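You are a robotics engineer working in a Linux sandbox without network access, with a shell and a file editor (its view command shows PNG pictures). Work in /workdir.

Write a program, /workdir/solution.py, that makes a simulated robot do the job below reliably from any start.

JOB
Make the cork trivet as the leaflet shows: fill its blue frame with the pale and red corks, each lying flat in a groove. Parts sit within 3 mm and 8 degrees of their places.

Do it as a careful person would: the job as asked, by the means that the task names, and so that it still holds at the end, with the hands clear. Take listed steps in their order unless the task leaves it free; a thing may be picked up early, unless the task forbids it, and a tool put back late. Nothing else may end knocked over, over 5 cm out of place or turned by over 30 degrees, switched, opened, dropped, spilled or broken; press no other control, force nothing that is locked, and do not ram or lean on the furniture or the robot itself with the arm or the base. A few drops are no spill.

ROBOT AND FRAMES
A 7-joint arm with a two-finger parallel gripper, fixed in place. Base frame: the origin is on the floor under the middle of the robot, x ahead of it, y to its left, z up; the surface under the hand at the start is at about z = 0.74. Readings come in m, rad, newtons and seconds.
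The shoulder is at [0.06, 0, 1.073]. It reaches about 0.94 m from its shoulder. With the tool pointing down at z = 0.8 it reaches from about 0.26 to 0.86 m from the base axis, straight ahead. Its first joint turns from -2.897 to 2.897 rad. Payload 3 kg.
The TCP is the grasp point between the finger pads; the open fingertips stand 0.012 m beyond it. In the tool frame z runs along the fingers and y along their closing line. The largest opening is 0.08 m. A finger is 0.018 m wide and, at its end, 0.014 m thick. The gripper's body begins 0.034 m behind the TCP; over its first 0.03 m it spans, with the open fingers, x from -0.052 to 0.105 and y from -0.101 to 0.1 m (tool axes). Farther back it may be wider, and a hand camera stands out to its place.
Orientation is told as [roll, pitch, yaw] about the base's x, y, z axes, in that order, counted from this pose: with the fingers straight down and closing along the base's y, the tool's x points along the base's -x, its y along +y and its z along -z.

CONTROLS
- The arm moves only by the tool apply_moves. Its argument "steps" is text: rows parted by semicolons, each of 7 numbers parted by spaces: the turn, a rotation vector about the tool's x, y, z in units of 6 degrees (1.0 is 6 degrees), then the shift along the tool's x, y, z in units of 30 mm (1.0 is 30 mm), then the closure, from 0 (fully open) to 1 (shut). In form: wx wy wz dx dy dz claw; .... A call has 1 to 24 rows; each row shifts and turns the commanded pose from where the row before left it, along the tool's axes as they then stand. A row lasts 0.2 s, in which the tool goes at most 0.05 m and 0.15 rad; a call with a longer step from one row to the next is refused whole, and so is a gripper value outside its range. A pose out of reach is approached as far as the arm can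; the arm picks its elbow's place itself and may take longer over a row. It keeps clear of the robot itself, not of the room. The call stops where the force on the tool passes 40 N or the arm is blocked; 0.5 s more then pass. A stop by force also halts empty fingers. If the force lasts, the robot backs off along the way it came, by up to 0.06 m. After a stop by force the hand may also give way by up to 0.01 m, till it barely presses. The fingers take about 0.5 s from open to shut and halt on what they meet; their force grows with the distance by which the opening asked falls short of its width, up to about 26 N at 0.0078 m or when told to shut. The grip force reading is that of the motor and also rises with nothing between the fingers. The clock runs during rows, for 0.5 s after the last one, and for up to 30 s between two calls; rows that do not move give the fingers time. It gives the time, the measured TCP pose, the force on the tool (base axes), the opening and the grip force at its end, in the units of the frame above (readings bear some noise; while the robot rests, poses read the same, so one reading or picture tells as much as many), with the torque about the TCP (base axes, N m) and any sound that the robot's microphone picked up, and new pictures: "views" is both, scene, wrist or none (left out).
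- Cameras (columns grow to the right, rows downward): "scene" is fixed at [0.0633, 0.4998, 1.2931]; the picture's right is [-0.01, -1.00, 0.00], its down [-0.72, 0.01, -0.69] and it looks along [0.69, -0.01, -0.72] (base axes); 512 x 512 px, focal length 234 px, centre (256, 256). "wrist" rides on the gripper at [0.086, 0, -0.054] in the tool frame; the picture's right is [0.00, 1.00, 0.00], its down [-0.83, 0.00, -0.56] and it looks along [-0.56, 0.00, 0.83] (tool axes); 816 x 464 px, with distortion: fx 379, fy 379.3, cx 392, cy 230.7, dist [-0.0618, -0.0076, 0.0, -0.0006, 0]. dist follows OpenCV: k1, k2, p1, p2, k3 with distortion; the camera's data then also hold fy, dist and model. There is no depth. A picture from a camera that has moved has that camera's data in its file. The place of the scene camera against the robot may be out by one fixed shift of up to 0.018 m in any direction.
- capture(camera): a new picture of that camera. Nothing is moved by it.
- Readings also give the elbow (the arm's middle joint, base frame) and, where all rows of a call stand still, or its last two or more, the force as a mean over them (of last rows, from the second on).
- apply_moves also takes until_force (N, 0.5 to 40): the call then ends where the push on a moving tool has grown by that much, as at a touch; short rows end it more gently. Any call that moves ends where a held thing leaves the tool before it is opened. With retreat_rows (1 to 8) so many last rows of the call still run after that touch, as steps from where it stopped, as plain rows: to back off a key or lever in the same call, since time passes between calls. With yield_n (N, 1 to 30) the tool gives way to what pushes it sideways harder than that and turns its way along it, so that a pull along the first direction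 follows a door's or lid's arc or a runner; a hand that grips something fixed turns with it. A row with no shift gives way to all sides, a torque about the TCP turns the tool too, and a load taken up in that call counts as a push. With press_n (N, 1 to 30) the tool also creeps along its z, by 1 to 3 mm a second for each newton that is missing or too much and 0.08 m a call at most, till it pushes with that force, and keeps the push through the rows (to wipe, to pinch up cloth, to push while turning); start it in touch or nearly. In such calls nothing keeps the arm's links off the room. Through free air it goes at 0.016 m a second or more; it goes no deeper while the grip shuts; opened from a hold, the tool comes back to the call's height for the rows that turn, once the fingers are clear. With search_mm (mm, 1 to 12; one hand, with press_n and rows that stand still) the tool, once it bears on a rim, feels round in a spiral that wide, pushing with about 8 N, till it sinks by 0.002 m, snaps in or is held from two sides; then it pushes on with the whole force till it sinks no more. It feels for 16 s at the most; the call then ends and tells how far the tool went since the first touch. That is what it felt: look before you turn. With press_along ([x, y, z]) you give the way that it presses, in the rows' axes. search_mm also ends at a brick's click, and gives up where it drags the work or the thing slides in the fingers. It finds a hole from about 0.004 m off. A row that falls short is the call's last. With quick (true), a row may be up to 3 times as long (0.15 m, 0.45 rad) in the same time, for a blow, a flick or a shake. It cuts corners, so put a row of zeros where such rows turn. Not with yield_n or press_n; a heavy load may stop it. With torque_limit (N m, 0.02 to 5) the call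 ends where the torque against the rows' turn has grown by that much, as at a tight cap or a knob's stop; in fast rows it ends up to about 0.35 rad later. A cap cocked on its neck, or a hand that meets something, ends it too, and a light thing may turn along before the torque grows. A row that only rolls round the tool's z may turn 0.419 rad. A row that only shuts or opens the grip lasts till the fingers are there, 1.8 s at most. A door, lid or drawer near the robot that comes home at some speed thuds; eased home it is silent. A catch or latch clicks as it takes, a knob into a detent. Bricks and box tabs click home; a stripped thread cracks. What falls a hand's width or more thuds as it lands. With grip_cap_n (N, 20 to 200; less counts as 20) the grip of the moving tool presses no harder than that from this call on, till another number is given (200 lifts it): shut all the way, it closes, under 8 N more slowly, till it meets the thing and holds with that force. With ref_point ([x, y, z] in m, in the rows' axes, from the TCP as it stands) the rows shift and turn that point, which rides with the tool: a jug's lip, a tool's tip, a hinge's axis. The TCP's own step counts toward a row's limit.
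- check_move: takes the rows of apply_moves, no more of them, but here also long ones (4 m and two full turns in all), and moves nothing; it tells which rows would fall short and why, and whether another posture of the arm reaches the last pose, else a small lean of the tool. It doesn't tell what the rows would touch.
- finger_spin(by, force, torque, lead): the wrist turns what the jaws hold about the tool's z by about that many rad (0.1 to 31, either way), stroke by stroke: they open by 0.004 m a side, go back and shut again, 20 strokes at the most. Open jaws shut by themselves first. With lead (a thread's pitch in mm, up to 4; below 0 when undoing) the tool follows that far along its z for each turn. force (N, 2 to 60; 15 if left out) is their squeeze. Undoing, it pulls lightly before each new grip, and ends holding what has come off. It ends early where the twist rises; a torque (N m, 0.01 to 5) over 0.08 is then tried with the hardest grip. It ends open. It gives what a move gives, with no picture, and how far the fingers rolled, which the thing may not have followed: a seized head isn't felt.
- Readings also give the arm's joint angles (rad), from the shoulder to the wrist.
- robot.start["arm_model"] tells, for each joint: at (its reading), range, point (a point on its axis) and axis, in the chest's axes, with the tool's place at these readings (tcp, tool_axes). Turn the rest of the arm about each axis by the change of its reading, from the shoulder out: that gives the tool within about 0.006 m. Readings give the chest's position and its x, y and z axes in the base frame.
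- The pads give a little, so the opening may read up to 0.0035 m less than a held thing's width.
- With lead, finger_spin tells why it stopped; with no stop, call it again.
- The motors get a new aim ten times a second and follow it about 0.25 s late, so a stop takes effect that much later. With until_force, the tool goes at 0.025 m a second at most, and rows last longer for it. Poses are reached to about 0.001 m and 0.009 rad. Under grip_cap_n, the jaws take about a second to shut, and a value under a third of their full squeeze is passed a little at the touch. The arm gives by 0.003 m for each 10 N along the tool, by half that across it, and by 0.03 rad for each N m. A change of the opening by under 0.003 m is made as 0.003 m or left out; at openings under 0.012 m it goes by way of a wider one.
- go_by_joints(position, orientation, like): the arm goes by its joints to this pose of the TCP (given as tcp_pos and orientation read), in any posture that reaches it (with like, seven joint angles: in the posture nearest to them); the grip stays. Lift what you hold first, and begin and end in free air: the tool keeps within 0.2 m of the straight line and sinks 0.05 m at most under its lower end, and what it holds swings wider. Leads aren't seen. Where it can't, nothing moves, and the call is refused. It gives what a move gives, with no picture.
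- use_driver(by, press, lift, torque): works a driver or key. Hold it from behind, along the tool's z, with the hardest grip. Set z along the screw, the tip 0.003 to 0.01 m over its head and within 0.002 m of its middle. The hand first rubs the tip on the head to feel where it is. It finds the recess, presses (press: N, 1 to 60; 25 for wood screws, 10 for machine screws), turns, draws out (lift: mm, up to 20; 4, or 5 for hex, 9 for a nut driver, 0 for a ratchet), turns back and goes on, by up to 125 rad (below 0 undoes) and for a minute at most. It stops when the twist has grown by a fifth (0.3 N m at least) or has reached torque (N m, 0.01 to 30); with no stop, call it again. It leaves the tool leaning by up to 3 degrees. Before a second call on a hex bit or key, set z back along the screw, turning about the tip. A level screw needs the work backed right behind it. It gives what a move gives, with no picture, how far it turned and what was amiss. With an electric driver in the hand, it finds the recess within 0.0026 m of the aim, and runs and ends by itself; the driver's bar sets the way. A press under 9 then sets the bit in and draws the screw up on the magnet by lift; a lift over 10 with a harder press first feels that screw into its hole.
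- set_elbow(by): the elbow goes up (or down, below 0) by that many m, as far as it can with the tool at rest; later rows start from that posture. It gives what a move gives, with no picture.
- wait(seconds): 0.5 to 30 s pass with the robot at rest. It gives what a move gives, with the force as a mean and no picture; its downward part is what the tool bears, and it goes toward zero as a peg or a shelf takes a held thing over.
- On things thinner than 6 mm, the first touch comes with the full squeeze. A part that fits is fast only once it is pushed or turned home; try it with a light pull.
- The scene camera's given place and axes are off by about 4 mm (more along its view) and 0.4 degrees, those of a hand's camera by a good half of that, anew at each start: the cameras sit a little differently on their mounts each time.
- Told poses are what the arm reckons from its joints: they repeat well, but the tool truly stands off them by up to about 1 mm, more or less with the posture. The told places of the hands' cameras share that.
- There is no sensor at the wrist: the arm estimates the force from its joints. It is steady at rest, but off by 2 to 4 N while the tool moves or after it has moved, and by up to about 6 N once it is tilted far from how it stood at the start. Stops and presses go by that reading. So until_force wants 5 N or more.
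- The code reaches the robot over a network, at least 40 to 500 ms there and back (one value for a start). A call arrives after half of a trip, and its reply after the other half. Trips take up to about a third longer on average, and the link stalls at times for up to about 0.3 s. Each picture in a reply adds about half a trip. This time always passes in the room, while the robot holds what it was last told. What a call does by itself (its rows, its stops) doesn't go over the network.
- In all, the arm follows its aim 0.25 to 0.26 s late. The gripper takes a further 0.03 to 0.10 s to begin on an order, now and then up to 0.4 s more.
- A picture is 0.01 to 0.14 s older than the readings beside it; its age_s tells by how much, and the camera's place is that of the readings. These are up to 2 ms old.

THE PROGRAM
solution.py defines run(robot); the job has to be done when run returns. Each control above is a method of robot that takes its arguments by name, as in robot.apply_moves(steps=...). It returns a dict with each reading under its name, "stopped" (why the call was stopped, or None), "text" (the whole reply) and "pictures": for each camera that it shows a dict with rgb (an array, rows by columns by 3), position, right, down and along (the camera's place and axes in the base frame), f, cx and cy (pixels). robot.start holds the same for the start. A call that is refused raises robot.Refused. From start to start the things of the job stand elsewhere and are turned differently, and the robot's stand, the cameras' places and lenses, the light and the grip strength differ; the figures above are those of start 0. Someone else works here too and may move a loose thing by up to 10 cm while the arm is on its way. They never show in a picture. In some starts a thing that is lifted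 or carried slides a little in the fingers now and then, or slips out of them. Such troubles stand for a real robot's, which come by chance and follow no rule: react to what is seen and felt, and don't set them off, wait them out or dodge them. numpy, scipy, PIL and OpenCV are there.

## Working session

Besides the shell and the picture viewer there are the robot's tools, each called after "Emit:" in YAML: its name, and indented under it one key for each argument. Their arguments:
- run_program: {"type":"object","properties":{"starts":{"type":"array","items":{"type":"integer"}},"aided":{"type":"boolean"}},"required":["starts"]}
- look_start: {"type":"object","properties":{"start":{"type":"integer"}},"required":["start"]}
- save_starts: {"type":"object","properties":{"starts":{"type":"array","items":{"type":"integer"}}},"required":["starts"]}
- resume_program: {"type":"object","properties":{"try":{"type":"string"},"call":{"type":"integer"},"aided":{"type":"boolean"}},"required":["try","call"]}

Start 0 reads:
time_s: 0.0
tcp_pos: [0.4038, 0.3389, 1.0647]
orientation: [0.0, 0.0, 0.0]
ft_force: [0.0, 0.0, 0.0]
ft_torque: [0.0, 0.0, 0.0]
finger_gap: 0.08
grasp_force: 0.0
joint angles: [0.777, -0.185, 0.0, 2.297, 0.0, 1.03, 0.778]
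elbow: [0.0761, 0.0158, 1.399]
chest position: [-0.0001, -0.0001, 1.073]
chest axes: [[1.0, 0.0, 0.0], [0.0, 1.0, 0.0], [0.0, 0.0, 1.0]]
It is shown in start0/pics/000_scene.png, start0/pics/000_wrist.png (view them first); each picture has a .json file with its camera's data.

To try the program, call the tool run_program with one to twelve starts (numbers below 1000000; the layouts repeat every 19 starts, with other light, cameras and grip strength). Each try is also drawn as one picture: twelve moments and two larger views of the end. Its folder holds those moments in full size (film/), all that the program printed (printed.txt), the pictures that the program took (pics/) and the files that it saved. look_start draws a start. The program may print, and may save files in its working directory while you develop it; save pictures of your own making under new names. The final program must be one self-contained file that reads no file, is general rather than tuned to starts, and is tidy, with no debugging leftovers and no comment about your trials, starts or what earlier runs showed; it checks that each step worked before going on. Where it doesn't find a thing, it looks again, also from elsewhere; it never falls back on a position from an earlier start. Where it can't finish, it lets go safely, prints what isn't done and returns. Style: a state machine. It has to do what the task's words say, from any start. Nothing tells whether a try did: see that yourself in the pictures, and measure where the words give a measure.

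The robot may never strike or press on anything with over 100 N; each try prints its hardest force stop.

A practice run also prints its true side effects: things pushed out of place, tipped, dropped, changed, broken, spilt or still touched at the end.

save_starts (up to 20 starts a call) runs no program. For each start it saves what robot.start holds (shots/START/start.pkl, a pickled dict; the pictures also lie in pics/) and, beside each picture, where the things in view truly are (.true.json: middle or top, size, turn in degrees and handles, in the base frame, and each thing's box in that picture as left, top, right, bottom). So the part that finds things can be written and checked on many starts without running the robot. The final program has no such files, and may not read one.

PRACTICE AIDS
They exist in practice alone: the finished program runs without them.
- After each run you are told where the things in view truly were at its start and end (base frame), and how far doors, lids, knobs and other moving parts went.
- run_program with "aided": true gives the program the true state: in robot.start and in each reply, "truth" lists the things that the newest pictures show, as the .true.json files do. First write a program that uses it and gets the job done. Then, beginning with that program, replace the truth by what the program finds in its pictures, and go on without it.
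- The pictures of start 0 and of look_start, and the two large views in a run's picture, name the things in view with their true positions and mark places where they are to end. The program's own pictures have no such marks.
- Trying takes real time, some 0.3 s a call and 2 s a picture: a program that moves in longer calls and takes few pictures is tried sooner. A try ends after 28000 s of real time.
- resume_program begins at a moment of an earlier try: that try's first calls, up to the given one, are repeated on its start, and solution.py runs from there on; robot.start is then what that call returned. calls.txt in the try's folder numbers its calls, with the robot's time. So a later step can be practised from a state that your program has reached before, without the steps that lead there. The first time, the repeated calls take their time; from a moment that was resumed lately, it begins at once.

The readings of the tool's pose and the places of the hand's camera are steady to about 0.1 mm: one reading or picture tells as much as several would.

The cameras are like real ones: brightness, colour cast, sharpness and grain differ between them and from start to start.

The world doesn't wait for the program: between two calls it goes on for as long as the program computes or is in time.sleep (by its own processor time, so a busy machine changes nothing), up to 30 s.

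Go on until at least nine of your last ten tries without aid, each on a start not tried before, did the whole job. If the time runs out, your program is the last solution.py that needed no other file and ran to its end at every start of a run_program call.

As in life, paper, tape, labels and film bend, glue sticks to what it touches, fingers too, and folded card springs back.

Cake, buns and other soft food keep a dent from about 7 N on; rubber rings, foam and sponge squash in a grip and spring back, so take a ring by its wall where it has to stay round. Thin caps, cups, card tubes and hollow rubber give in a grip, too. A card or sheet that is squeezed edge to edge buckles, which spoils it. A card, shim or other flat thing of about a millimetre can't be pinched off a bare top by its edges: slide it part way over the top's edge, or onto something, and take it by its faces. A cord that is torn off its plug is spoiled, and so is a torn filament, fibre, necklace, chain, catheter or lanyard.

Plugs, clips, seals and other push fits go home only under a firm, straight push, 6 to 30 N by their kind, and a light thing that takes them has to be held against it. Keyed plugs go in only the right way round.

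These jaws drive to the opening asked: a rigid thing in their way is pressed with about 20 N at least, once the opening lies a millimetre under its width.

```bash
cd /workdir && ls -laR . | head -50 && cat start0/pics/*.json; nproc; python3 -V; python3 -c "import cv2, scipy, numpy; print(cv2.__version__, scipy.__version__, numpy.__version__)"
```

```text
.:
total 16
drwxr-xr-x  4 agent agent 4096 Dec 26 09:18 .
drwxr-xr-x 22 root  root  4096 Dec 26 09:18 ..
drwxr-xr-x  2 agent agent 4096 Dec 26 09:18 pics
drwxr-xr-x  3 agent agent 4096 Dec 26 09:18 start0

./pics:
total 8
drwxr-xr-x 2 agent agent 4096 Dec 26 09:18 .
drwxr-xr-x 4 agent agent 4096 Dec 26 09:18 ..

./start0:
total 12
drwxr-xr-x 3 agent agent 4096 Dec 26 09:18 .
drwxr-xr-x 4 agent agent 4096 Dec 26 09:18 ..
drwxr-xr-x 2 agent agent 4096 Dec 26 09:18 pics

./start0/pics:
total 904
drwxr-xr-x 2 agent agent   4096 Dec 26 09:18 .
drwxr-xr-x 3 agent agent   4096 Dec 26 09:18 ..
-rw-r--r-- 1 agent agent    196 Jan  1  1970 000_scene.json
-rw-r--r-- 1 agent agent 405738 Jan  1  1970 000_scene.png
-rw-r--r-- 1 agent agent    274 Jan  1  1970 000_wrist.json
-rw-r--r-- 1 agent agent 499297 Jan  1  1970 000_wrist.png
{"position": [0.0633, 0.4998, 1.2931], "right": [-0.0094, -1.0, 0.0], "down": [-0.7215, 0.0068, -0.6923], "along": [0.6923, -0.0065, -0.7216], "f": 233.8, "cx": 256.0, "cy": 256.0, "age_s": 0.125}{"position": [0.3185, 0.3382, 1.1189], "right": [0.0016, 1.0, -0.0003], "down": [0.8269, -0.0012, 0.5624], "along": [0.5624, -0.0011, -0.8269], "f": 379.0, "cx": 392.0, "cy": 230.7, "fy": 379.3, "dist": [-0.0618, -0.0076, 0.0, -0.0006, 0], "model": "radial", "age_s": 0.133}2
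Python 3.13.15
4.12.0 1.16.1 2.3.5
```

View /workdir/start0/pics/000_scene.png

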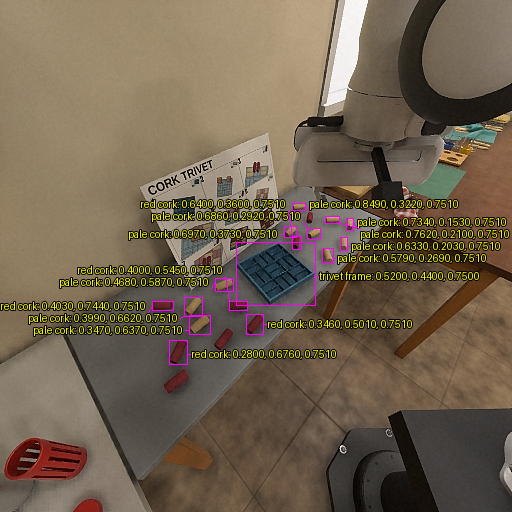

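View /workdir/start0/pics/000_wrist.png

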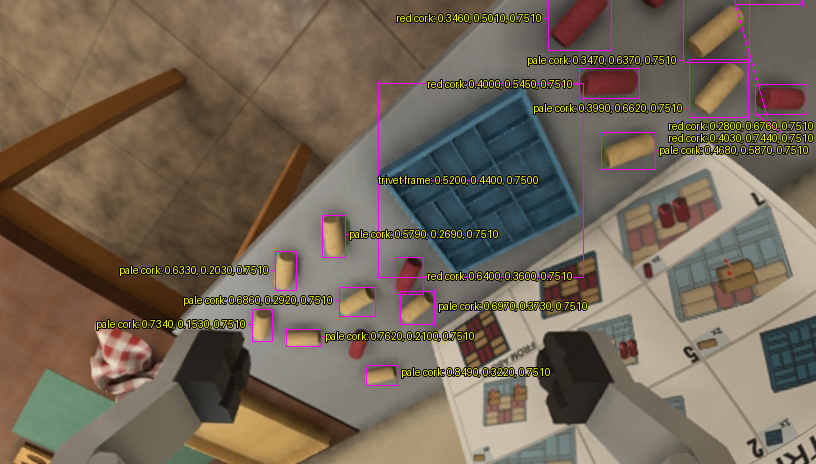

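Emit:
save_starts:
  starts: [0,1,2,3,4,5,6,7,8,9,10,11,12,13,14,15,16,17,18]

```text
shots/0: start.pkl, pics/000_scene.true.json, pics/000_wrist.true.json
shots/1: start.pkl, pics/000_scene.true.json, pics/000_wrist.true.json
shots/2: start.pkl, pics/000_scene.true.json, pics/000_wrist.true.json
shots/3: start.pkl, pics/000_scene.true.json, pics/000_wrist.true.json
shots/4: start.pkl, pics/000_scene.true.json, pics/000_wrist.true.json
shots/5: start.pkl, pics/000_scene.true.json, pics/000_wrist.true.json
shots/6: start.pkl, pics/000_scene.true.json, pics/000_wrist.true.json
shots/7: start.pkl, pics/000_scene.true.json, pics/000_wrist.true.json
shots/8: start.pkl, pics/000_scene.true.json, pics/000_wrist.true.json
shots/9: start.pkl, pics/000_scene.true.json, pics/000_wrist.true.json
shots/10: start.pkl, pics/000_scene.true.json, pics/000_wrist.true.json
shots/11: start.pkl, pics/000_scene.true.json, pics/000_wrist.true.json
shots/12: start.pkl, pics/000_scene.true.json, pics/000_wrist.true.json
shots/13: start.pkl, pics/000_scene.true.json, pics/000_wrist.true.json
shots/14: start.pkl, pics/000_scene.true.json, pics/000_wrist.true.json
shots/15: start.pkl, pics/000_scene.true.json, pics/000_wrist.true.json
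shots/16: start.pkl, pics/000_scene.true.json, pics/000_wrist.true.json
shots/17: start.pkl, pics/000_scene.true.json, pics/000_wrist.true.json
shots/18: start.pkl, pics/000_scene.true.json, pics/000_wrist.true.json
```

```bash
cd /workdir && ls shots/0 shots/0/pics && cat shots/0/pics/000_scene.true.json && python3 -c "
import pickle
s=pickle.load(open('shots/0/start.pkl','rb'))
for k,v in s.items():
    if k=='pictures':
        for c,p in v.items(): print(c,{a:(b if a!='rgb' else b.shape) for a,b in p.items()})
    else: print(k,v)
"
```

```text
shots/0:
pics
start.pkl

shots/0/pics:
000_scene.json
000_scene.png
000_scene.true.json
000_wrist.json
000_wrist.png
000_wrist.true.json
{"time_s": 0.0, "things": [{"name": "trivet frame", "centre": [0.52, 0.44, 0.75], "size": [0.166, 0.166, 0.02], "yaw": -55.0, "tilt": 0, "foot_top_z": [0.74, 0.76], "box": [236, 242, 315, 305]}, {"name": "pale cork", "centre": [0.697, 0.373, 0.751], "size": [0.022, 0.022, 0.047], "yaw": 50.0, "tilt": 90, "foot_top_z": [0.74, 0.762], "box": [284, 226, 296, 237]}, {"name": "pale cork", "centre": [0.579, 0.269, 0.751], "size": [0.022, 0.022, 0.047], "yaw": 92.0, "tilt": 90, "foot_top_z": [0.74, 0.762], "box": [322, 248, 333, 263]}, {"name": "pale cork", "centre": [0.399, 0.662, 0.751], "size": [0.022, 0.022, 0.047], "yaw": -118.0, "tilt": 90, "foot_top_z": [0.74, 0.762], "box": [184, 297, 202, 316]}, {"name": "pale cork", "centre": [0.633, 0.203, 0.751], "size": [0.022, 0.022, 0.047], "yaw": -106.0, "tilt": 90, "foot_top_z": [0.74, 0.762], "box": [340, 237, 347, 250]}, {"name": "pale cork", "centre": [0.468, 0.587, 0.751], "size": [0.022, 0.022, 0.047], "yaw": -153.0, "tilt": 90, "foot_top_z": [0.74, 0.762], "box": [215, 278, 233, 291]}, {"name": "pale cork", "centre": [0.686, 0.292, 0.751], "size":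 [0.022, 0.022, 0.047], "yaw": 38.0, "tilt": 90, "foot_top_z": [0.74, 0.762], "box": [307, 228, 320, 239]}, {"name": "pale cork", "centre": [0.849, 0.322, 0.751], "size": [0.022, 0.022, 0.047], "yaw": 21.0, "tilt": 90, "foot_top_z": [0.74, 0.762], "box": [292, 203, 305, 210]}, {"name": "pale cork", "centre": [0.734, 0.153, 0.751], "size": [0.022, 0.022, 0.047], "yaw": -107.0, "tilt": 90, "foot_top_z": [0.74, 0.762], "box": [346, 218, 353, 230]}, {"name": "pale cork", "centre": [0.762, 0.21, 0.751], "size": [0.022, 0.022, 0.047], "yaw": 4.0, "tilt": 90, "foot_top_z": [0.74, 0.762], "box": [325, 216, 339, 223]}, {"name": "pale cork", "centre": [0.347, 0.637, 0.751], "size": [0.022, 0.022, 0.047], "yaw": -143.0, "tilt": 90, "foot_top_z": [0.74, 0.762], "box": [189, 315, 210, 334]}, {"name": "red cork", "centre": [0.28, 0.676, 0.751], "size": [0.022, 0.022, 0.047], "yaw": 76.0, "tilt": 90, "foot_top_z": [0.74, 0.762], "box": [169, 340, 187, 364]}, {"name": "red cork", "centre": [0.346, 0.501, 0.751], "size": [0.022, 0.022, 0.047], "yaw": -127.0, "tilt": 90, "foot_top_z": [0.74, 0.762], "box": [246, 314, 263, 334]}, {"name": "red cork", "centre": [0.64, 0.36, 0.751], "size": [0.022, 0.022, 0.047], "yaw": 72.0, "tilt": 90, "foot_top_z": [0.74, 0.762], "box": [292, 236, 301, 249]}, {"name": "red cork", "centre": [0.4, 0.545, 0.751], "size": [0.022, 0.022, 0.047], "yaw": 4.0, "tilt": 90, "foot_top_z": [0.74, 0.762], "box": [229, 301, 247, 310]}, {"name": "red cork", "centre": [0.403, 0.744, 0.751], "size": [0.022, 0.022, 0.047], "yaw": 3.0, "tilt": 90, "foot_top_z": [0.74, 0.762], "box": [152, 301, 173, 310]}]}stopped None
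text time_s: 0.0
tcp_pos: [0.4038, 0.3389, 1.0647]
orientation: [0.0, 0.0, 0.0]
ft_force: [0.0, 0.0, 0.0]
ft_torque: [0.0, 0.0, 0.0]
finger_gap: 0.08
grasp_force: 0.0
joint angles: [0.777, -0.185, 0.0, 2.297, 0.0, 1.03, 0.778]
elbow: [0.0761, 0.0158, 1.399]
chest position: [-0.0001, -0.0001, 1.073]
chest axes: [[1.0, 0.0, 0.0], [0.0, 1.0, 0.0], [0.0, 0.0, 1.0]]
time_s 0.0
tcp_pos [0.4038, 0.3389, 1.0647]
orientation [0.0, 0.0, 0.0]
ft_force [0.0, 0.0, 0.0]
ft_torque [0.0, 0.0, 0.0]
finger_gap 0.08
grasp_force 0.0
joint angles [0.777, -0.185, 0.0, 2.297, 0.0, 1.03, 0.778]
elbow [0.0761, 0.0158, 1.399]
chest position [-0.0001, -0.0001, 1.073]
chest axes [[1.0, 0.0, 0.0], [0.0, 1.0, 0.0], [0.0, 0.0, 1.0]]
scene {'position': array([0.0633, 0.4998, 1.2931]), 'right': array([-0.0094, -1.    ,  0.    ]), 'down': array([-0.7215,  0.0068, -0.6923]), 'along': array([ 0.6923, -0.0065, -0.7216]), 'f': 233.8, 'cx': 256.0, 'cy': 256.0, 'age_s': 0.125, 'rgb': (512, 512, 3)}
wrist {'position': array([0.3185, 0.3382, 1.1189]), 'right': array([ 1.6e-03,  1.0e+00, -3.0e-04]), 'down': array([ 0.8269, -0.0012,  0.5624]), 'along': array([ 0.5624, -0.0011, -0.8269]), 'f': 379.0, 'cx': 392.0, 'cy': 230.7, 'fy': 379.3, 'dist': array([-0.0618, -0.0076,  0.    , -0.0006,  0.    ]), 'model': 'radial', 'age_s': 0.133, 'rgb': (464, 816, 3)}
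arm_model {'at': [0.7772, -0.18483, 0.00087, 2.29616, 0.00035, 1.02992, 0.77824], 'range': [[-2.86234, 2.86234], [-1.72788, 1.72788], [-2.86234, 2.86234], [0.10472, 3.03687], [-2.86234, 2.86234], [-0.57596, 3.12414], [-3.64774, 2.07694]], 'point': [[0.06, 0.0, 0.0], [0.06, 0.0, 0.0], [0.0186, -0.0407, 0.3106], [0.0764, 0.0162, 0.3258], [0.3411, 0.2771, 0.1989], [0.3411, 0.2771, 0.1989], [0.4038, 0.3389, 0.0919]], 'axis': [[0.0, 0.0, 1.0], [-0.7013, 0.7128, 0.0], [-0.131, -0.1288, 0.983], [-0.7019, 0.7122, -0.0002], [0.6107, 0.6018, -0.5147], [-0.7018, 0.7123, 0.0001], [0.0001, 0.0002, -1.0]], 'slides': [False, False, False, False, False, False, False], 'tcp': [0.4038, 0.3389, -0.0081], 'tool_axes': [[-1.0, 0.0003, -0.0001], [0.0003, 1.0, 0.0002], [0.0001, 0.0002, -1.0]]}
```

```bash
cd /workdir && mkdir -p my && python3 -c "
import pickle,cv2,numpy as np,json
S=[pickle.load(open(f'shots/{i}/start.pkl','rb')) for i in range(19)]
for i,s in enumerate(S):
    t=json.load(open(f'shots/{i}/pics/000_scene.true.json'))['things']
    tw=json.load(open(f'shots/{i}/pics/000_wrist.true.json'))['things']
    fr=[x for x in t+tw if 'frame' in x['name']]
    from collections import Counter
    al={(x['name'],tuple(x['centre'])):x for x in t+tw}
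    print(i,s['tcp_pos'],s['orientation'],s['pictures']['scene']['position'],fr[0]['centre'],fr[0]['size'],fr[0]['yaw'],dict(Counter(k[0] for k in al)), set(tuple(x['size']) for x in al.values() if 'cork' in x['name']))
def tile(ims,n):
    h,w=ims[0].shape[:2]
    while len(ims)%n: ims.append(np.zeros_like(ims[0]))
    return np.vstack([np.hstack(ims[i:i+n]) for i in range(0,len(ims),n)])
for k in range(0,19,6):
    cv2.imwrite(f'my/scene{k}.png',tile([s['pictures']['scene']['rgb'][...,::-1] for s in S[k:k+6]],3))
    cv2.imwrite(f'my/wrist{k}.png',tile([s['pictures']['wrist']['rgb'][...,::-1] for s in S[k:k+6]],2))
"
```

```text
0 [0.4038, 0.3389, 1.0647] [0.0, 0.0, 0.0] [0.0633 0.4998 1.2931] [0.52, 0.44, 0.75] [0.166, 0.166, 0.02] -55.0 {'trivet frame': 1, 'pale cork': 10, 'red cork': 5} {(0.022, 0.022, 0.047)}
1 [0.4317, 0.2202, 1.0433] [0.0, 0.002, -0.002] [ 0.06   -0.4872  1.4567] [0.545, 0.394, 0.75] [0.166, 0.166, 0.02] 136.0 {'trivet frame': 1, 'pale cork': 10, 'red cork': 5} {(0.022, 0.022, 0.047)}
2 [0.4787, 0.0806, 1.002] [0.0, 0.0, 0.0] [0.2261 0.4965 1.4491] [0.485, 0.378, 0.75] [0.166, 0.166, 0.02] 55.0 {'trivet frame': 1, 'pale cork': 10, 'red cork': 5} {(0.022, 0.022, 0.047)}
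3 [0.3624, 0.3225, 1.0343] [0.0, 0.0, 0.0] [ 0.0606 -0.4887  1.4555] [0.582, 0.238, 0.75] [0.166, 0.166, 0.02] -33.0 {'trivet frame': 1, 'pale cork': 10, 'red cork': 5} {(0.022, 0.022, 0.047)}
4 [0.3552, 0.3305, 1.0459] [0.0, 0.0, 0.0] [0.0537 0.6408 1.2905] [0.443, 0.398, 0.75] [0.166, 0.166, 0.02] 138.0 {'trivet frame': 1, 'pale cork': 10, 'red cork': 5} {(0.022, 0.022, 0.047)}
5 [0.2338, 0.4977, 0.9945] [-0.002, 0.0, 0.0] [ 0.4057 -0.4836  1.4587] [0.565, 0.267, 0.75] [0.166, 0.166, 0.02] -152.0 {'trivet frame': 1, 'pale cork': 10, 'red cork': 5} {(0.022, 0.022, 0.047)}
6 [0.2463, 0.3615, 1.0017] [0.0, 0.0, 0.0] [0.3999 0.6437 1.2888] [0.564, 0.412, 0.75] [0.166, 0.166, 0.02] 52.0 {'trivet frame': 1, 'pale cork': 10, 'red cork': 5} {(0.022, 0.022, 0.047)}
7 [0.2238, 0.402, 0.9848] [0.0, 0.0, 0.0] [ 0.4027 -0.4836  1.2974] [0.513, 0.372, 0.75] [0.166, 0.166, 0.02] -45.0 {'trivet frame': 1, 'pale cork': 10, 'red cork': 5} {(0.022, 0.022, 0.047)}
8 [0.4687, -0.1013, 1.0058] [0.0, 0.0, 0.0] [0.0615 0.4952 1.2924] [0.483, 0.363, 0.75] [0.166, 0.166, 0.02] -60.0 {'trivet frame': 1, 'pale cork': 10, 'red cork': 5} {(0.022, 0.022, 0.047)}
9 [0.4368, 0.2109, 1.0217] [0.0, 0.0, 0.0] [ 0.4048 -0.6343  1.4569] [0.547, 0.337, 0.75] [0.166, 0.166, 0.02] -59.0 {'trivet frame': 1, 'pale cork': 10, 'red cork': 5} {(0.022, 0.022, 0.047)}
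10 [0.232, 0.3306, 0.9817] [0.0, 0.0, 0.0] [ 0.3979 -0.6342  1.4562] [0.554, 0.352, 0.75] [0.166, 0.166, 0.02] 117.0 {'trivet frame': 1, 'pale cork': 10, 'red cork': 5} {(0.022, 0.022, 0.047)}
11 [0.1479, 0.4005, 1.0178] [0.0, 0.0, 0.0] [0.3972 0.6431 1.4493] [0.61, 0.307, 0.75] [0.166, 0.166, 0.02] -137.0 {'trivet frame': 1, 'pale cork': 10, 'red cork': 5} {(0.022, 0.022, 0.047)}
12 [0.2662, 0.4058, 1.0087] [0.0, 0.0, 0.0] [ 0.3974 -0.6352  1.295 ] [0.549, 0.406, 0.75] [0.166, 0.166, 0.02] -136.0 {'trivet frame': 1, 'pale cork': 10, 'red cork': 5} {(0.022, 0.022, 0.047)}
13 [0.4402, 0.0152, 1.071] [0.0, 0.0, 0.0] [0.4029 0.6407 1.4504] [0.497, 0.368, 0.75] [0.166, 0.166, 0.02] 53.0 {'trivet frame': 1, 'pale cork': 10, 'red cork': 5} {(0.022, 0.022, 0.047)}
14 [0.5136, 0.0122, 1.0121] [0.0, 0.0, 0.0] [0.2299 0.4942 1.2916] [0.583, 0.292, 0.75] [0.166, 0.166, 0.02] -34.0 {'trivet frame': 1, 'pale cork': 10, 'red cork': 5} {(0.022, 0.022, 0.047)}
15 [0.3415, 0.3441, 1.069] [0.002, 0.002, -0.002] [ 0.3961 -0.635   1.4557] [0.487, 0.415, 0.75] [0.166, 0.166, 0.02] -61.0 {'trivet frame': 1, 'pale cork': 10, 'red cork': 5} {(0.022, 0.022, 0.047)}
16 [0.5095, 0.0906, 1.0002] [0.0, 0.0, 0.0] [0.2264 0.4932 1.2902] [0.49, 0.335, 0.75] [0.166, 0.166, 0.02] -117.0 {'trivet frame': 1, 'pale cork': 10, 'red cork': 5} {(0.022, 0.022, 0.047)}
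17 [0.4251, -0.1392, 1.078] [0.002, -0.001, 0.002] [ 0.0592 -0.4874  1.2958] [0.545, 0.289, 0.75] [0.166, 0.166, 0.02] -150.0 {'trivet frame': 1, 'pale cork': 10, 'red cork': 5} {(0.022, 0.022, 0.047)}
18 [0.4107, 0.0236, 1.0805] [0.0, 0.0, 0.0] [ 0.0568 -0.4833  1.3003] [0.589, 0.329, 0.75] [0.166, 0.166, 0.02] -124.0 {'trivet frame': 1, 'pale cork': 10, 'red cork': 5} {(0.022, 0.022, 0.047)}
```

View /workdir/my/scene0.png

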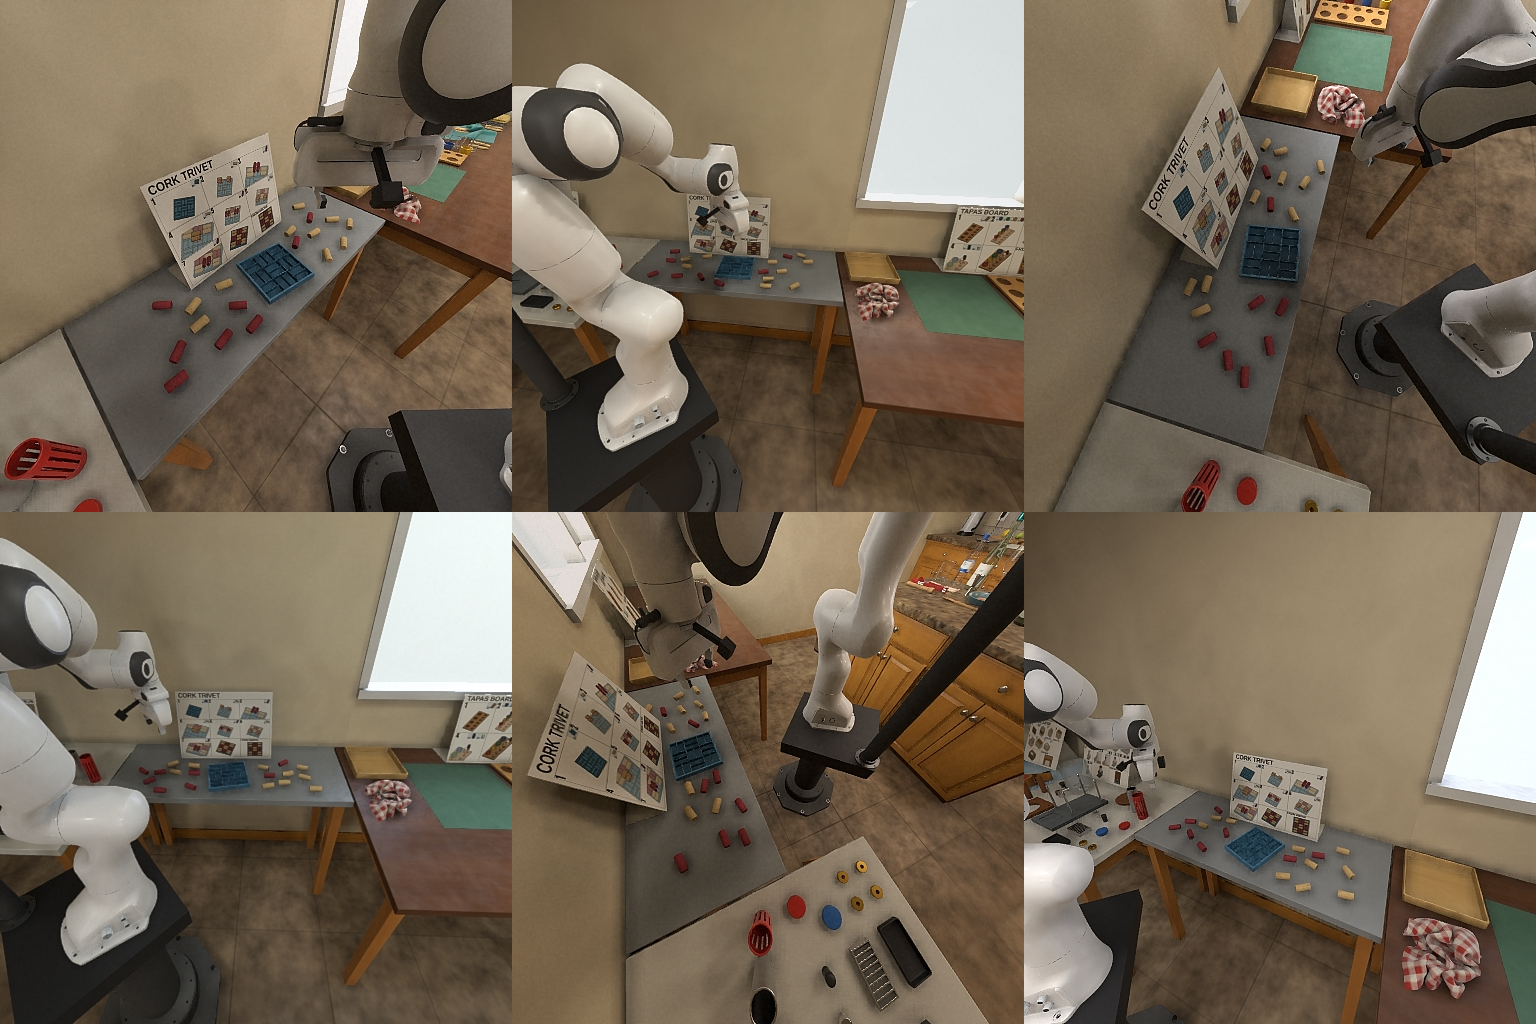

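View /workdir/my/wrist0.png

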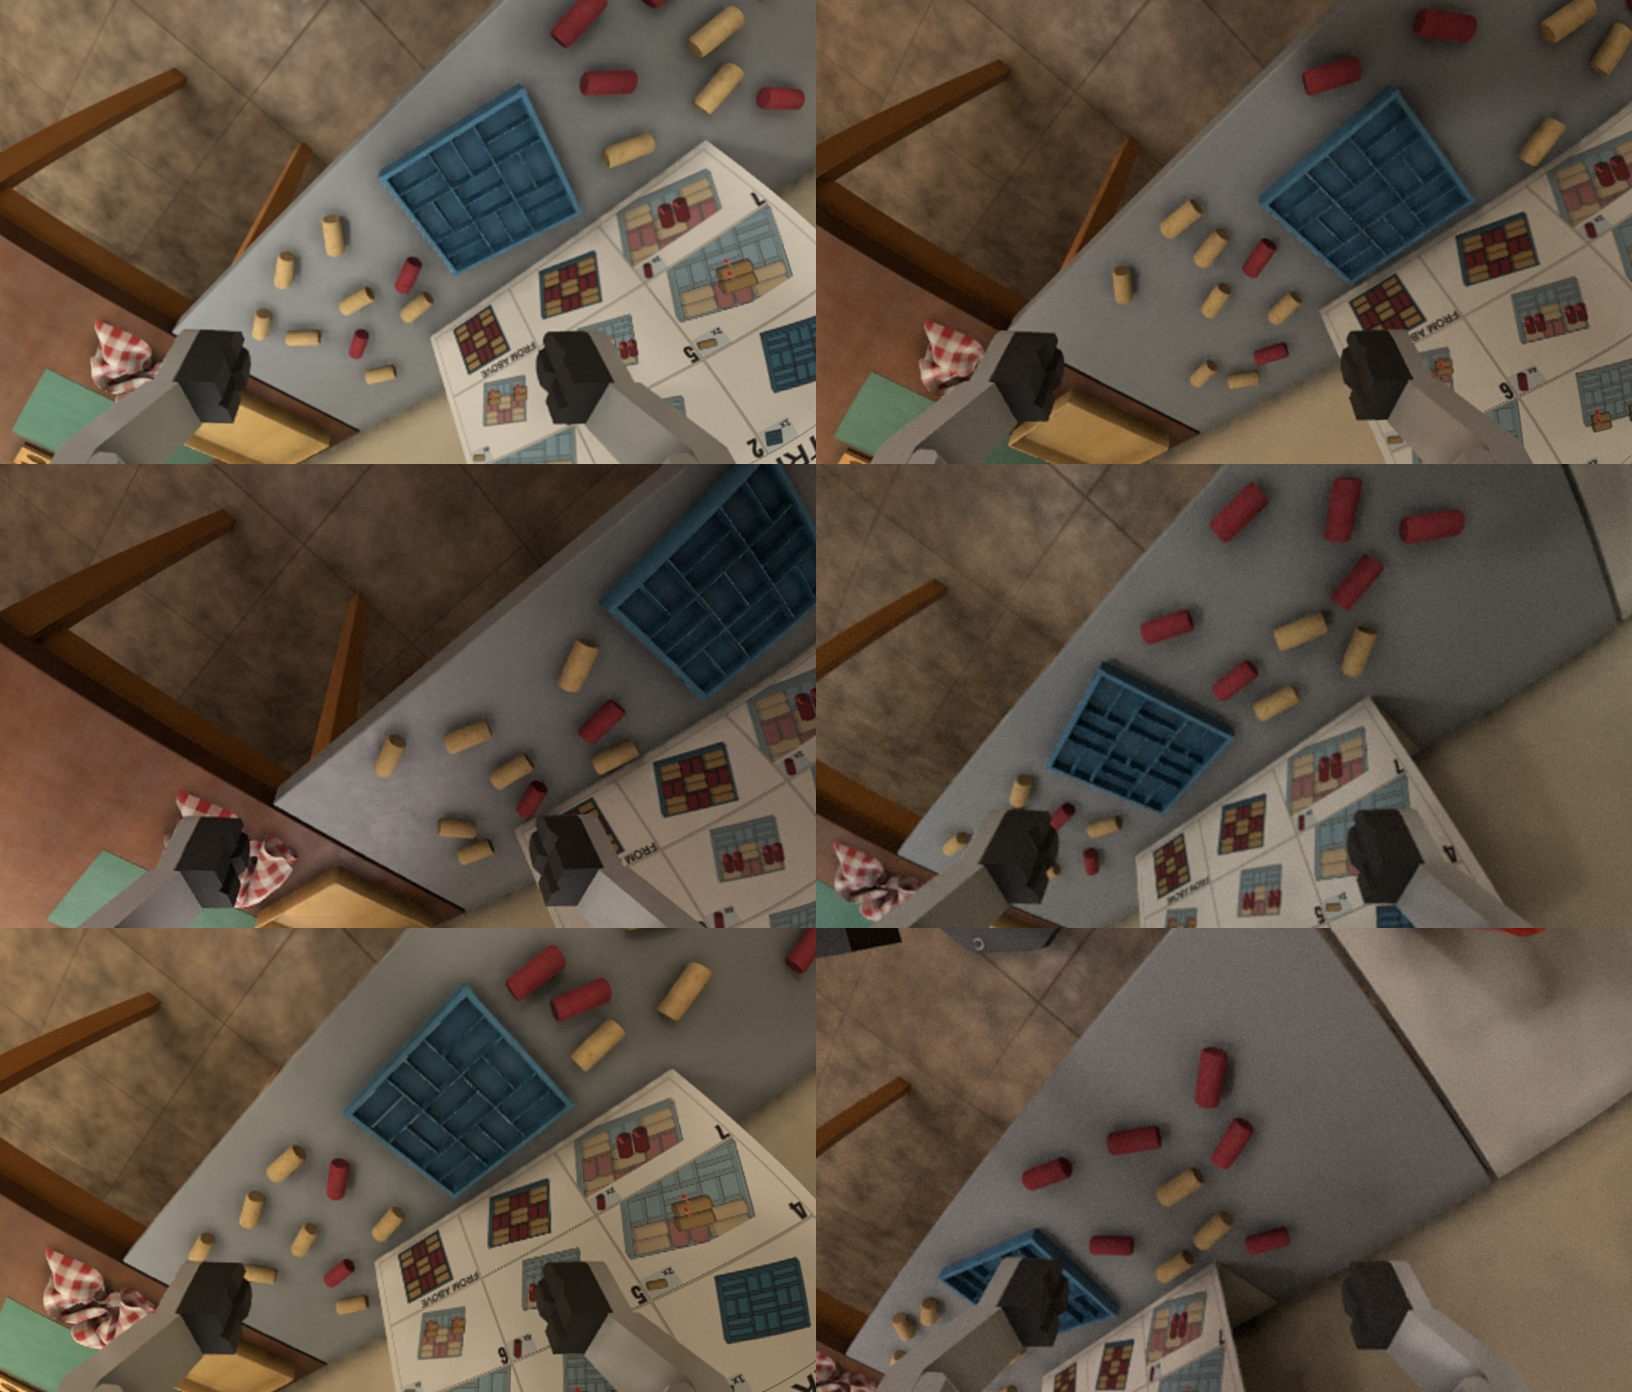

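View /workdir/my/scene6.png

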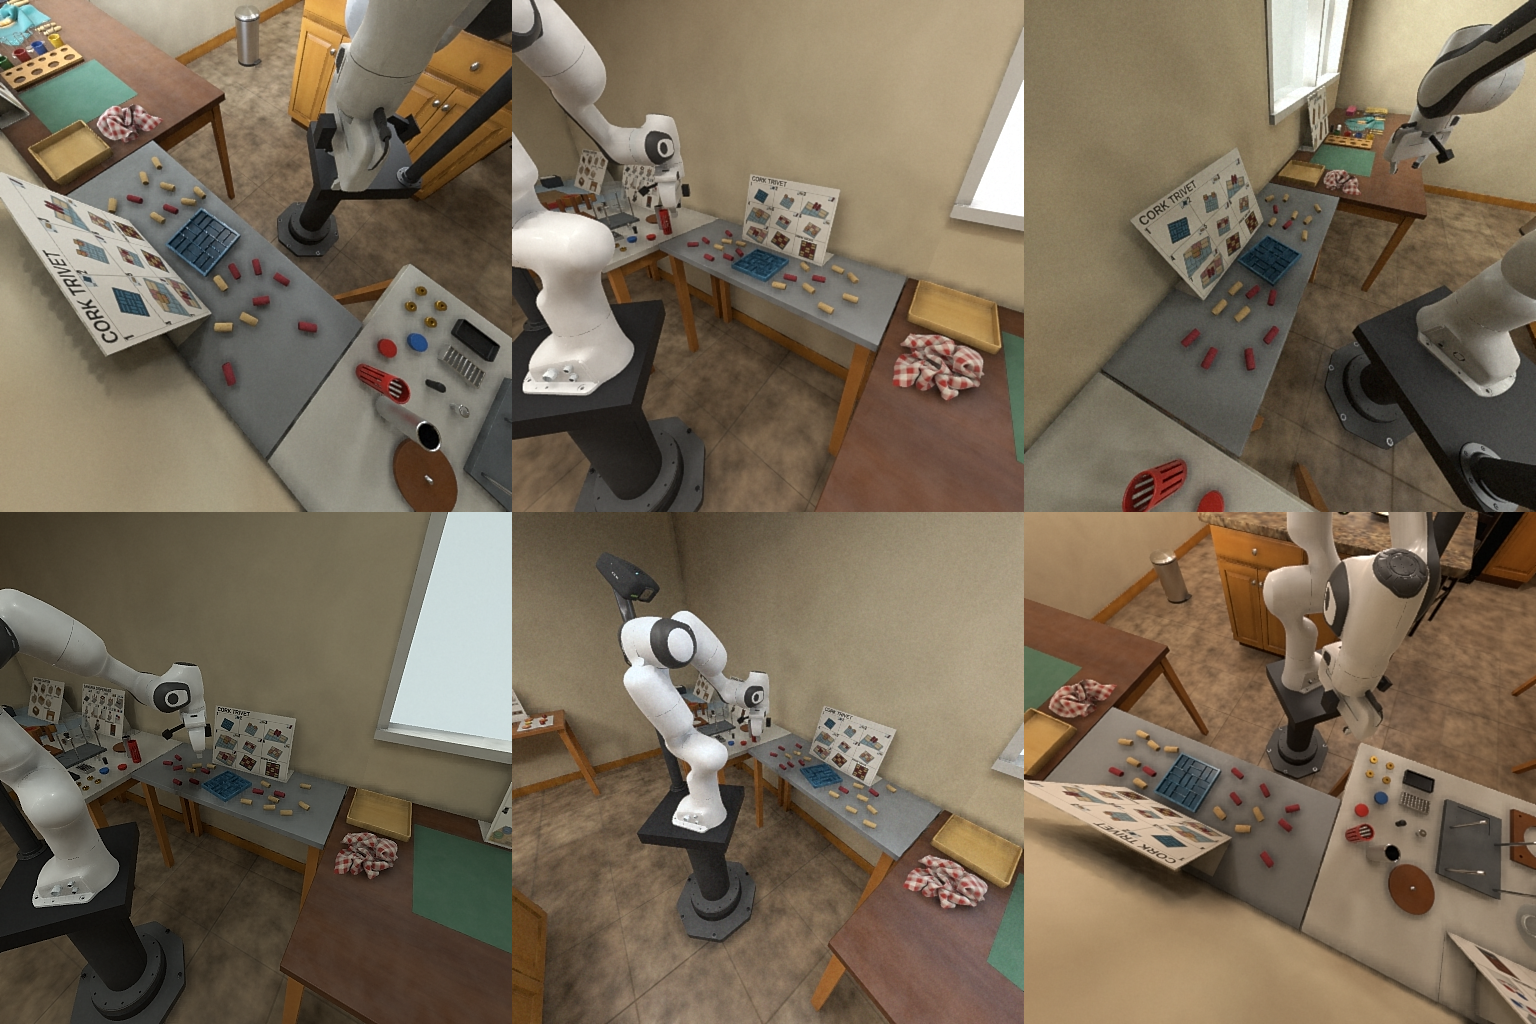

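View /workdir/my/scene12.png

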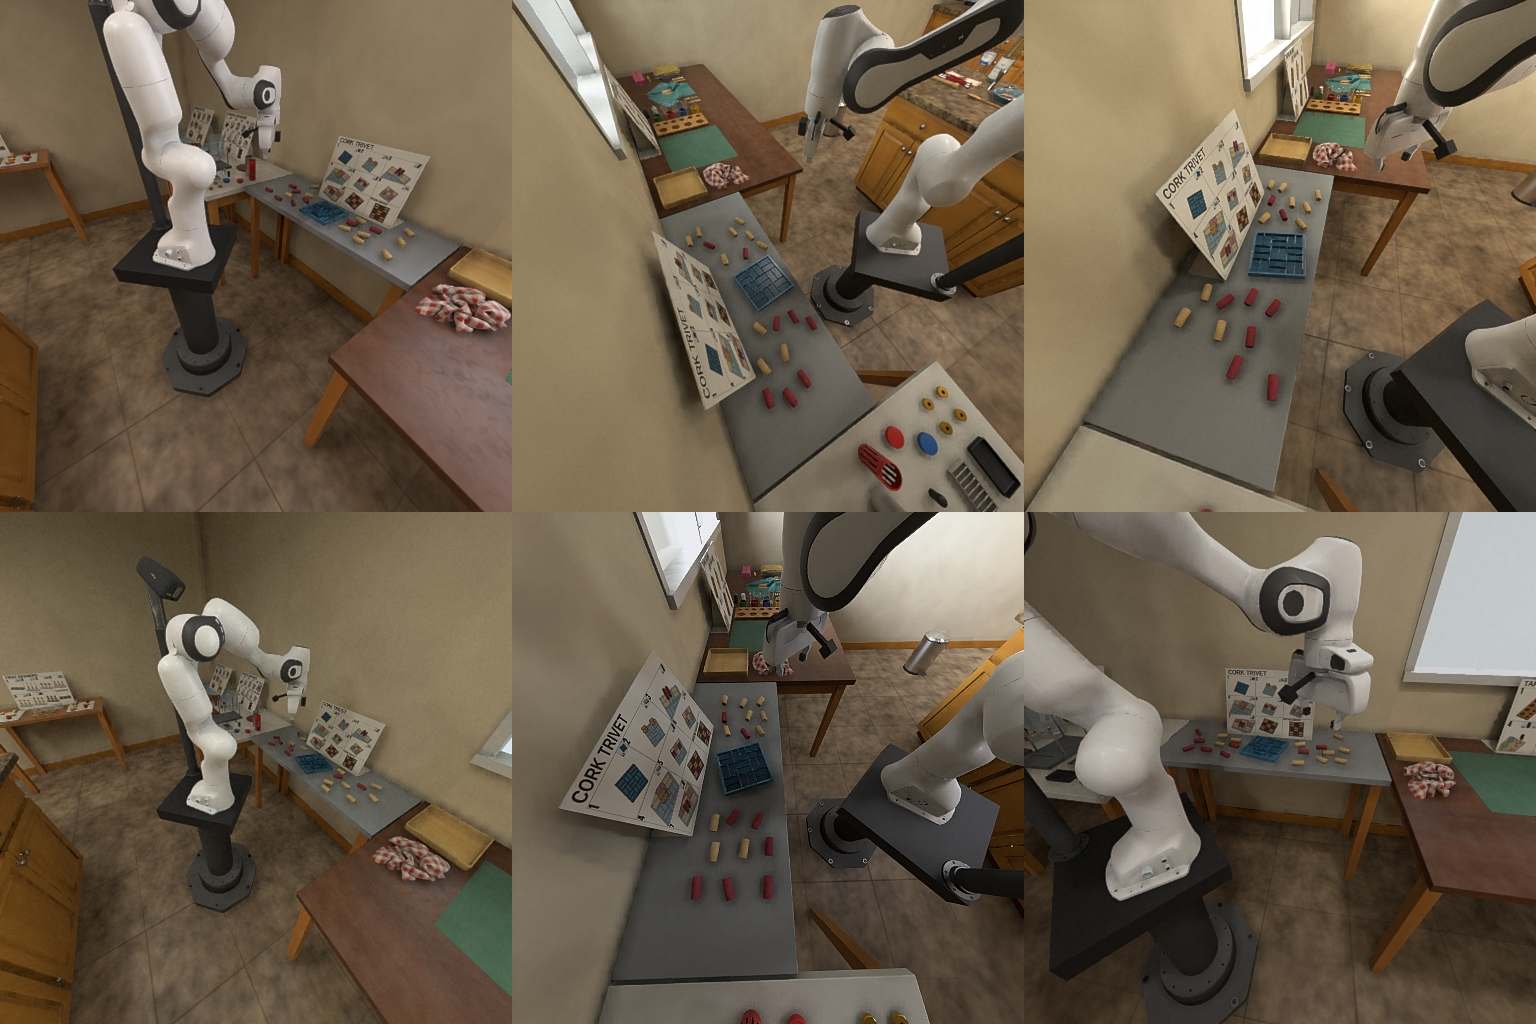

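```bash
cd /workdir && python3 -c "
import json,numpy as np
for i in range(19):
    t=json.load(open(f'shots/{i}/pics/000_scene.true.json'))['things']
    tw=json.load(open(f'shots/{i}/pics/000_wrist.true.json'))['things']
    al={(x['name'],tuple(x['centre'])):x for x in t+tw}
    P=np.array([k[1][:2] for k in al if 'cork' in k[0]])
    r=np.hypot(*P.T)
    d=np.linalg.norm(P[:,None]-P[None],axis=2)+np.eye(len(P))
    print(i,len(t),len(tw),r.min().round(3),r.max().round(3),d.min().round(3),P.min(0),P.max(0), set(x['tilt'] for x in al.values()))
"
```

```text
0 16 16 0.609 0.908 0.058 [0.28  0.153] [0.849 0.744] {0, 90}
1 16 16 0.536 0.908 0.052 [0.315 0.117] [0.864 0.714] {0, 90}
2 16 16 0.542 0.878 0.046 [0.282 0.079] [0.856 0.64 ] {0, 90}
3 16 16 0.513 0.858 0.054 [ 0.334 -0.07 ] [0.856 0.512] {0, 90}
4 16 16 0.552 0.822 0.049 [0.193 0.072] [0.776 0.716] {0, 90}
5 16 16 0.501 0.883 0.06 [ 0.334 -0.036] [0.873 0.566] {0, 90}
6 16 16 0.635 0.924 0.05 [0.388 0.097] [0.881 0.776] {0, 90}
7 16 16 0.588 0.862 0.06 [0.287 0.081] [0.833 0.676] {0, 90}
8 16 16 0.529 0.874 0.06 [0.234 0.055] [0.843 0.658] {0, 90}
9 16 16 0.578 0.914 0.05 [0.338 0.078] [0.888 0.668] {0, 90}
10 16 16 0.581 0.935 0.059 [0.323 0.03 ] [0.893 0.661] {0, 90}
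11 16 16 0.559 0.911 0.05 [0.352 0.056] [0.881 0.643] {0, 90}
12 16 16 0.622 0.937 0.054 [0.372 0.105] [0.894 0.714] {0, 90}
13 16 16 0.584 0.898 0.056 [0.284 0.121] [0.851 0.707] {0, 90}
14 16 16 0.587 0.917 0.053 [0.356 0.014] [0.906 0.608] {0, 90}
15 16 16 0.584 0.861 0.054 [0.223 0.154] [0.806 0.776] {0, 90}
16 16 16 0.538 0.818 0.055 [0.258 0.059] [0.802 0.652] {0, 90}
17 16 16 0.512 0.902 0.047 [0.333 0.019] [0.886 0.611] {0, 90}
18 16 16 0.535 0.906 0.05 [ 0.35  -0.002] [0.878 0.603] {0, 90}
```

```bash
cd /workdir && mkdir -p dev && cat > dev/geo.py <<'EOF'
import numpy as np, cv2, pickle, json
from scipy.spatial.transform import Rotation as Rot
R0=np.diag([-1.,1.,-1.])
def load(i): return pickle.load(open(f'/workdir/shots/{i}/start.pkl','rb'))
def truth(i):
    t=json.load(open(f'/workdir/shots/{i}/pics/000_scene.true.json'))['things']
    tw=json.load(open(f'/workdir/shots/{i}/pics/000_wrist.true.json'))['things']
    return list({(x['name'],tuple(x['centre'])):x for x in t+tw}.values())
def camR(p): return np.array([p['right'],p['down'],p['along']],float)
def K(p): return np.array([[p['f'],0,p['cx']],[0,p.get('fy',p['f']),p['cy']],[0,0,1.]])
def D(p): return np.array(p.get('dist',np.zeros(5)),float)
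def project(p,X):
    c=(np.asarray(X,float)-p['position'])@camR(p).T
    x=c[...,0]/c[...,2];y=c[...,1]/c[...,2]
    k1,k2,p1,p2,k3=D(p);r=x*x+y*y
    g=1+r*(k1+r*(k2+r*k3))
    u=x*g+2*p1*x*y+p2*(r+2*x*x); v=y*g+p1*(r+2*y*y)+2*p2*x*y
    return np.stack([u*p['f']+p['cx'],v*p.get('fy',p['f'])+p['cy']],-1)
def rays(p,uv):
    n=cv2.undistortPoints(np.asarray(uv,float).reshape(-1,1,2),K(p),D(p)).reshape(-1,2)
    d=np.c_[n,np.ones(len(n))]@camR(p)
    return d/np.linalg.norm(d,axis=1)[:,None]
def onz(p,uv,z):
    d=rays(p,uv); o=np.asarray(p['position'])
    return o+d*((z-o[2])/d[:,2])[:,None]
def loadpic(path):
    p=json.load(open(path[:-4]+'.json'))
    for k in ('position','right','down','along'): p[k]=np.array(p[k],float)
    p['rgb']=cv2.imread(path)[...,::-1].copy()
    return p
def tile(ims,n):
    ims=list(ims)
    while len(ims)%n: ims.append(np.zeros_like(ims[0]))
    return np.vstack([np.hstack(ims[i:i+n]) for i in range(0,len(ims),n)])
EOF
python3 -c "
import sys; sys.path.insert(0,'dev')
from geo import *
s=load(0)
w=s['pictures']['wrist'];c=s['pictures']['scene']
print(onz(w,[[707,141],[431,337]],0.74))
print(onz(c,[[190,288],[283,219]],0.74))
print(onz(w,[[174,331],[503,0],[360,432],[816,175]],0.74))
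print(rays(c,[[140,188],[269,133]]))
for i in range(19):
    s=load(i);w=s['pictures']['wrist']
    print(i,w['f'],w['cx'],w['cy'],w['dist'],(w['position']-s['tcp_pos']).round(4),w['along'],w['right'], s['pictures']['scene']['f'])
"
```

```text
[[0.45781881 0.68351545 0.74      ]
 [0.76953206 0.396086   0.74      ]]
[[0.46724166 0.68728674 0.74      ]
 [0.79113494 0.3885913  0.74      ]]
[[0.76049463 0.00524677 0.74      ]
 [0.33236116 0.43532503 0.74      ]
 [1.05056787 0.27465231 0.74      ]
 [0.49345471 0.86416321 0.74      ]]
[[ 0.78607176  0.42274113 -0.45097796]
 [ 0.94701142 -0.05805766 -0.31590929]]
0 379.0 392.0 230.7 [-0.0618 -0.0076  0.     -0.0006  0.    ] [-0.0853 -0.0007  0.0542] [ 0.5624 -0.0011 -0.8269] [ 1.6e-03  1.0e+00 -3.0e-04] 233.8
1 379.0 392.0 230.7 [-0.0618 -0.0076  0.     -0.0006  0.    ] [-0.0846 -0.0001  0.0541] [ 0.5618 -0.0022 -0.8272] [ 0.002   1.     -0.0012] 251.8
2 379.0 392.0 230.7 [-0.0618 -0.0076  0.     -0.0006  0.    ] [-0.0861 -0.0007  0.0538] [ 0.5638  0.     -0.826 ] [-3.e-04  1.e+00 -2.e-04] 250.4
3 379.0 392.0 230.7 [-0.0618 -0.0076  0.     -0.0006  0.    ] [-0.0855 -0.0007  0.0538] [ 5.621e-01  3.000e-04 -8.271e-01] [2.e-04 1.e+00 5.e-04] 263.5
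4 379.0 392.0 230.7 [-0.0618 -0.0076  0.     -0.0006  0.    ] [-0.0853  0.0005  0.0537] [ 5.629e-01 -2.000e-04 -8.265e-01] [5.e-04 1.e+00 1.e-04] 172.1
5 379.0 392.0 230.7 [-0.0618 -0.0076  0.     -0.0006  0.    ] [-0.0855 -0.0004  0.0543] [ 5.612e-01  6.000e-04 -8.277e-01] [-0.0011  1.     -0.    ] 253.9
6 379.0 392.0 230.7 [-0.0618 -0.0076  0.     -0.0006  0.    ] [-0.0852 -0.0006  0.0538] [ 0.5626 -0.0027 -0.8267] [ 0.0016  1.     -0.0022] 182.5
7 379.0 392.0 230.7 [-0.0618 -0.0076  0.     -0.0006  0.    ] [-0.0857  0.0007  0.0537] [ 0.562  -0.0018 -0.8271] [ 7.0e-04  1.0e+00 -1.6e-03] 252.8
8 379.0 392.0 230.7 [-0.0618 -0.0076  0.     -0.0006  0.    ] [-0.0862  0.0005  0.0538] [ 5.626e-01  5.000e-04 -8.267e-01] [4.e-04 1.e+00 9.e-04] 191.6
9 379.0 392.0 230.7 [-0.0618 -0.0076  0.     -0.0006  0.    ] [-0.085  -0.0006  0.0539] [ 5.623e-01 -6.000e-04 -8.269e-01] [ 3.e-04  1.e+00 -4.e-04] 257.7
10 379.0 392.0 230.7 [-0.0618 -0.0076  0.     -0.0006  0.    ] [-0.085   0.0004  0.0539] [ 0.5625 -0.0014 -0.8268] [ 4.0e-04  1.0e+00 -1.5e-03] 219.0
11 379.0 392.0 230.7 [-0.0618 -0.0076  0.     -0.0006  0.    ] [-0.0859 -0.0009  0.0537] [ 0.562   0.0019 -0.8272] [-2.4e-03  1.0e+00  6.0e-04] 205.5
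12 379.0 392.0 230.7 [-0.0618 -0.0076  0.     -0.0006  0.    ] [-0.0867  0.      0.0536] [ 0.5629  0.0013 -0.8264] [7.0e-04 1.0e+00 2.1e-03] 231.7
13 379.0 392.0 230.7 [-0.0618 -0.0076  0.     -0.0006  0.    ] [-0.0856 -0.0008  0.0545] [ 5.625e-01  3.000e-04 -8.268e-01] [-8.e-04  1.e+00 -2.e-04] 196.3
14 379.0 392.0 230.7 [-0.0618 -0.0076  0.     -0.0006  0.    ] [-0.0852 -0.0007  0.054 ] [ 5.619e-01 -7.000e-04 -8.272e-01] [1.5e-03 1.0e+00 2.0e-04] 216.6
15 379.0 392.0 230.7 [-0.0618 -0.0076  0.     -0.0006  0.    ] [-0.0851 -0.0003  0.054 ] [ 5.597e-01  3.000e-04 -8.286e-01] [0.0012 1.     0.0012] 203.3
16 379.0 392.0 230.7 [-0.0618 -0.0076  0.     -0.0006  0.    ] [-0.0865 -0.0001  0.0542] [ 5.637e-01 -1.000e-04 -8.260e-01] [-0.0021  1.     -0.0016] 172.1
17 379.0 392.0 230.7 [-0.0618 -0.0076  0.     -0.0006  0.    ] [-0.0858 -0.0008  0.0538] [ 0.5645  0.0024 -0.8254] [-0.002   1.      0.0016] 237.3
18 379.0 392.0 230.7 [-0.0618 -0.0076  0.     -0.0006  0.    ] [-0.085  -0.0002  0.0535] [ 5.622e-01 -1.000e-04 -8.270e-01] [-1.e-04  1.e+00 -2.e-04] 202.3
```

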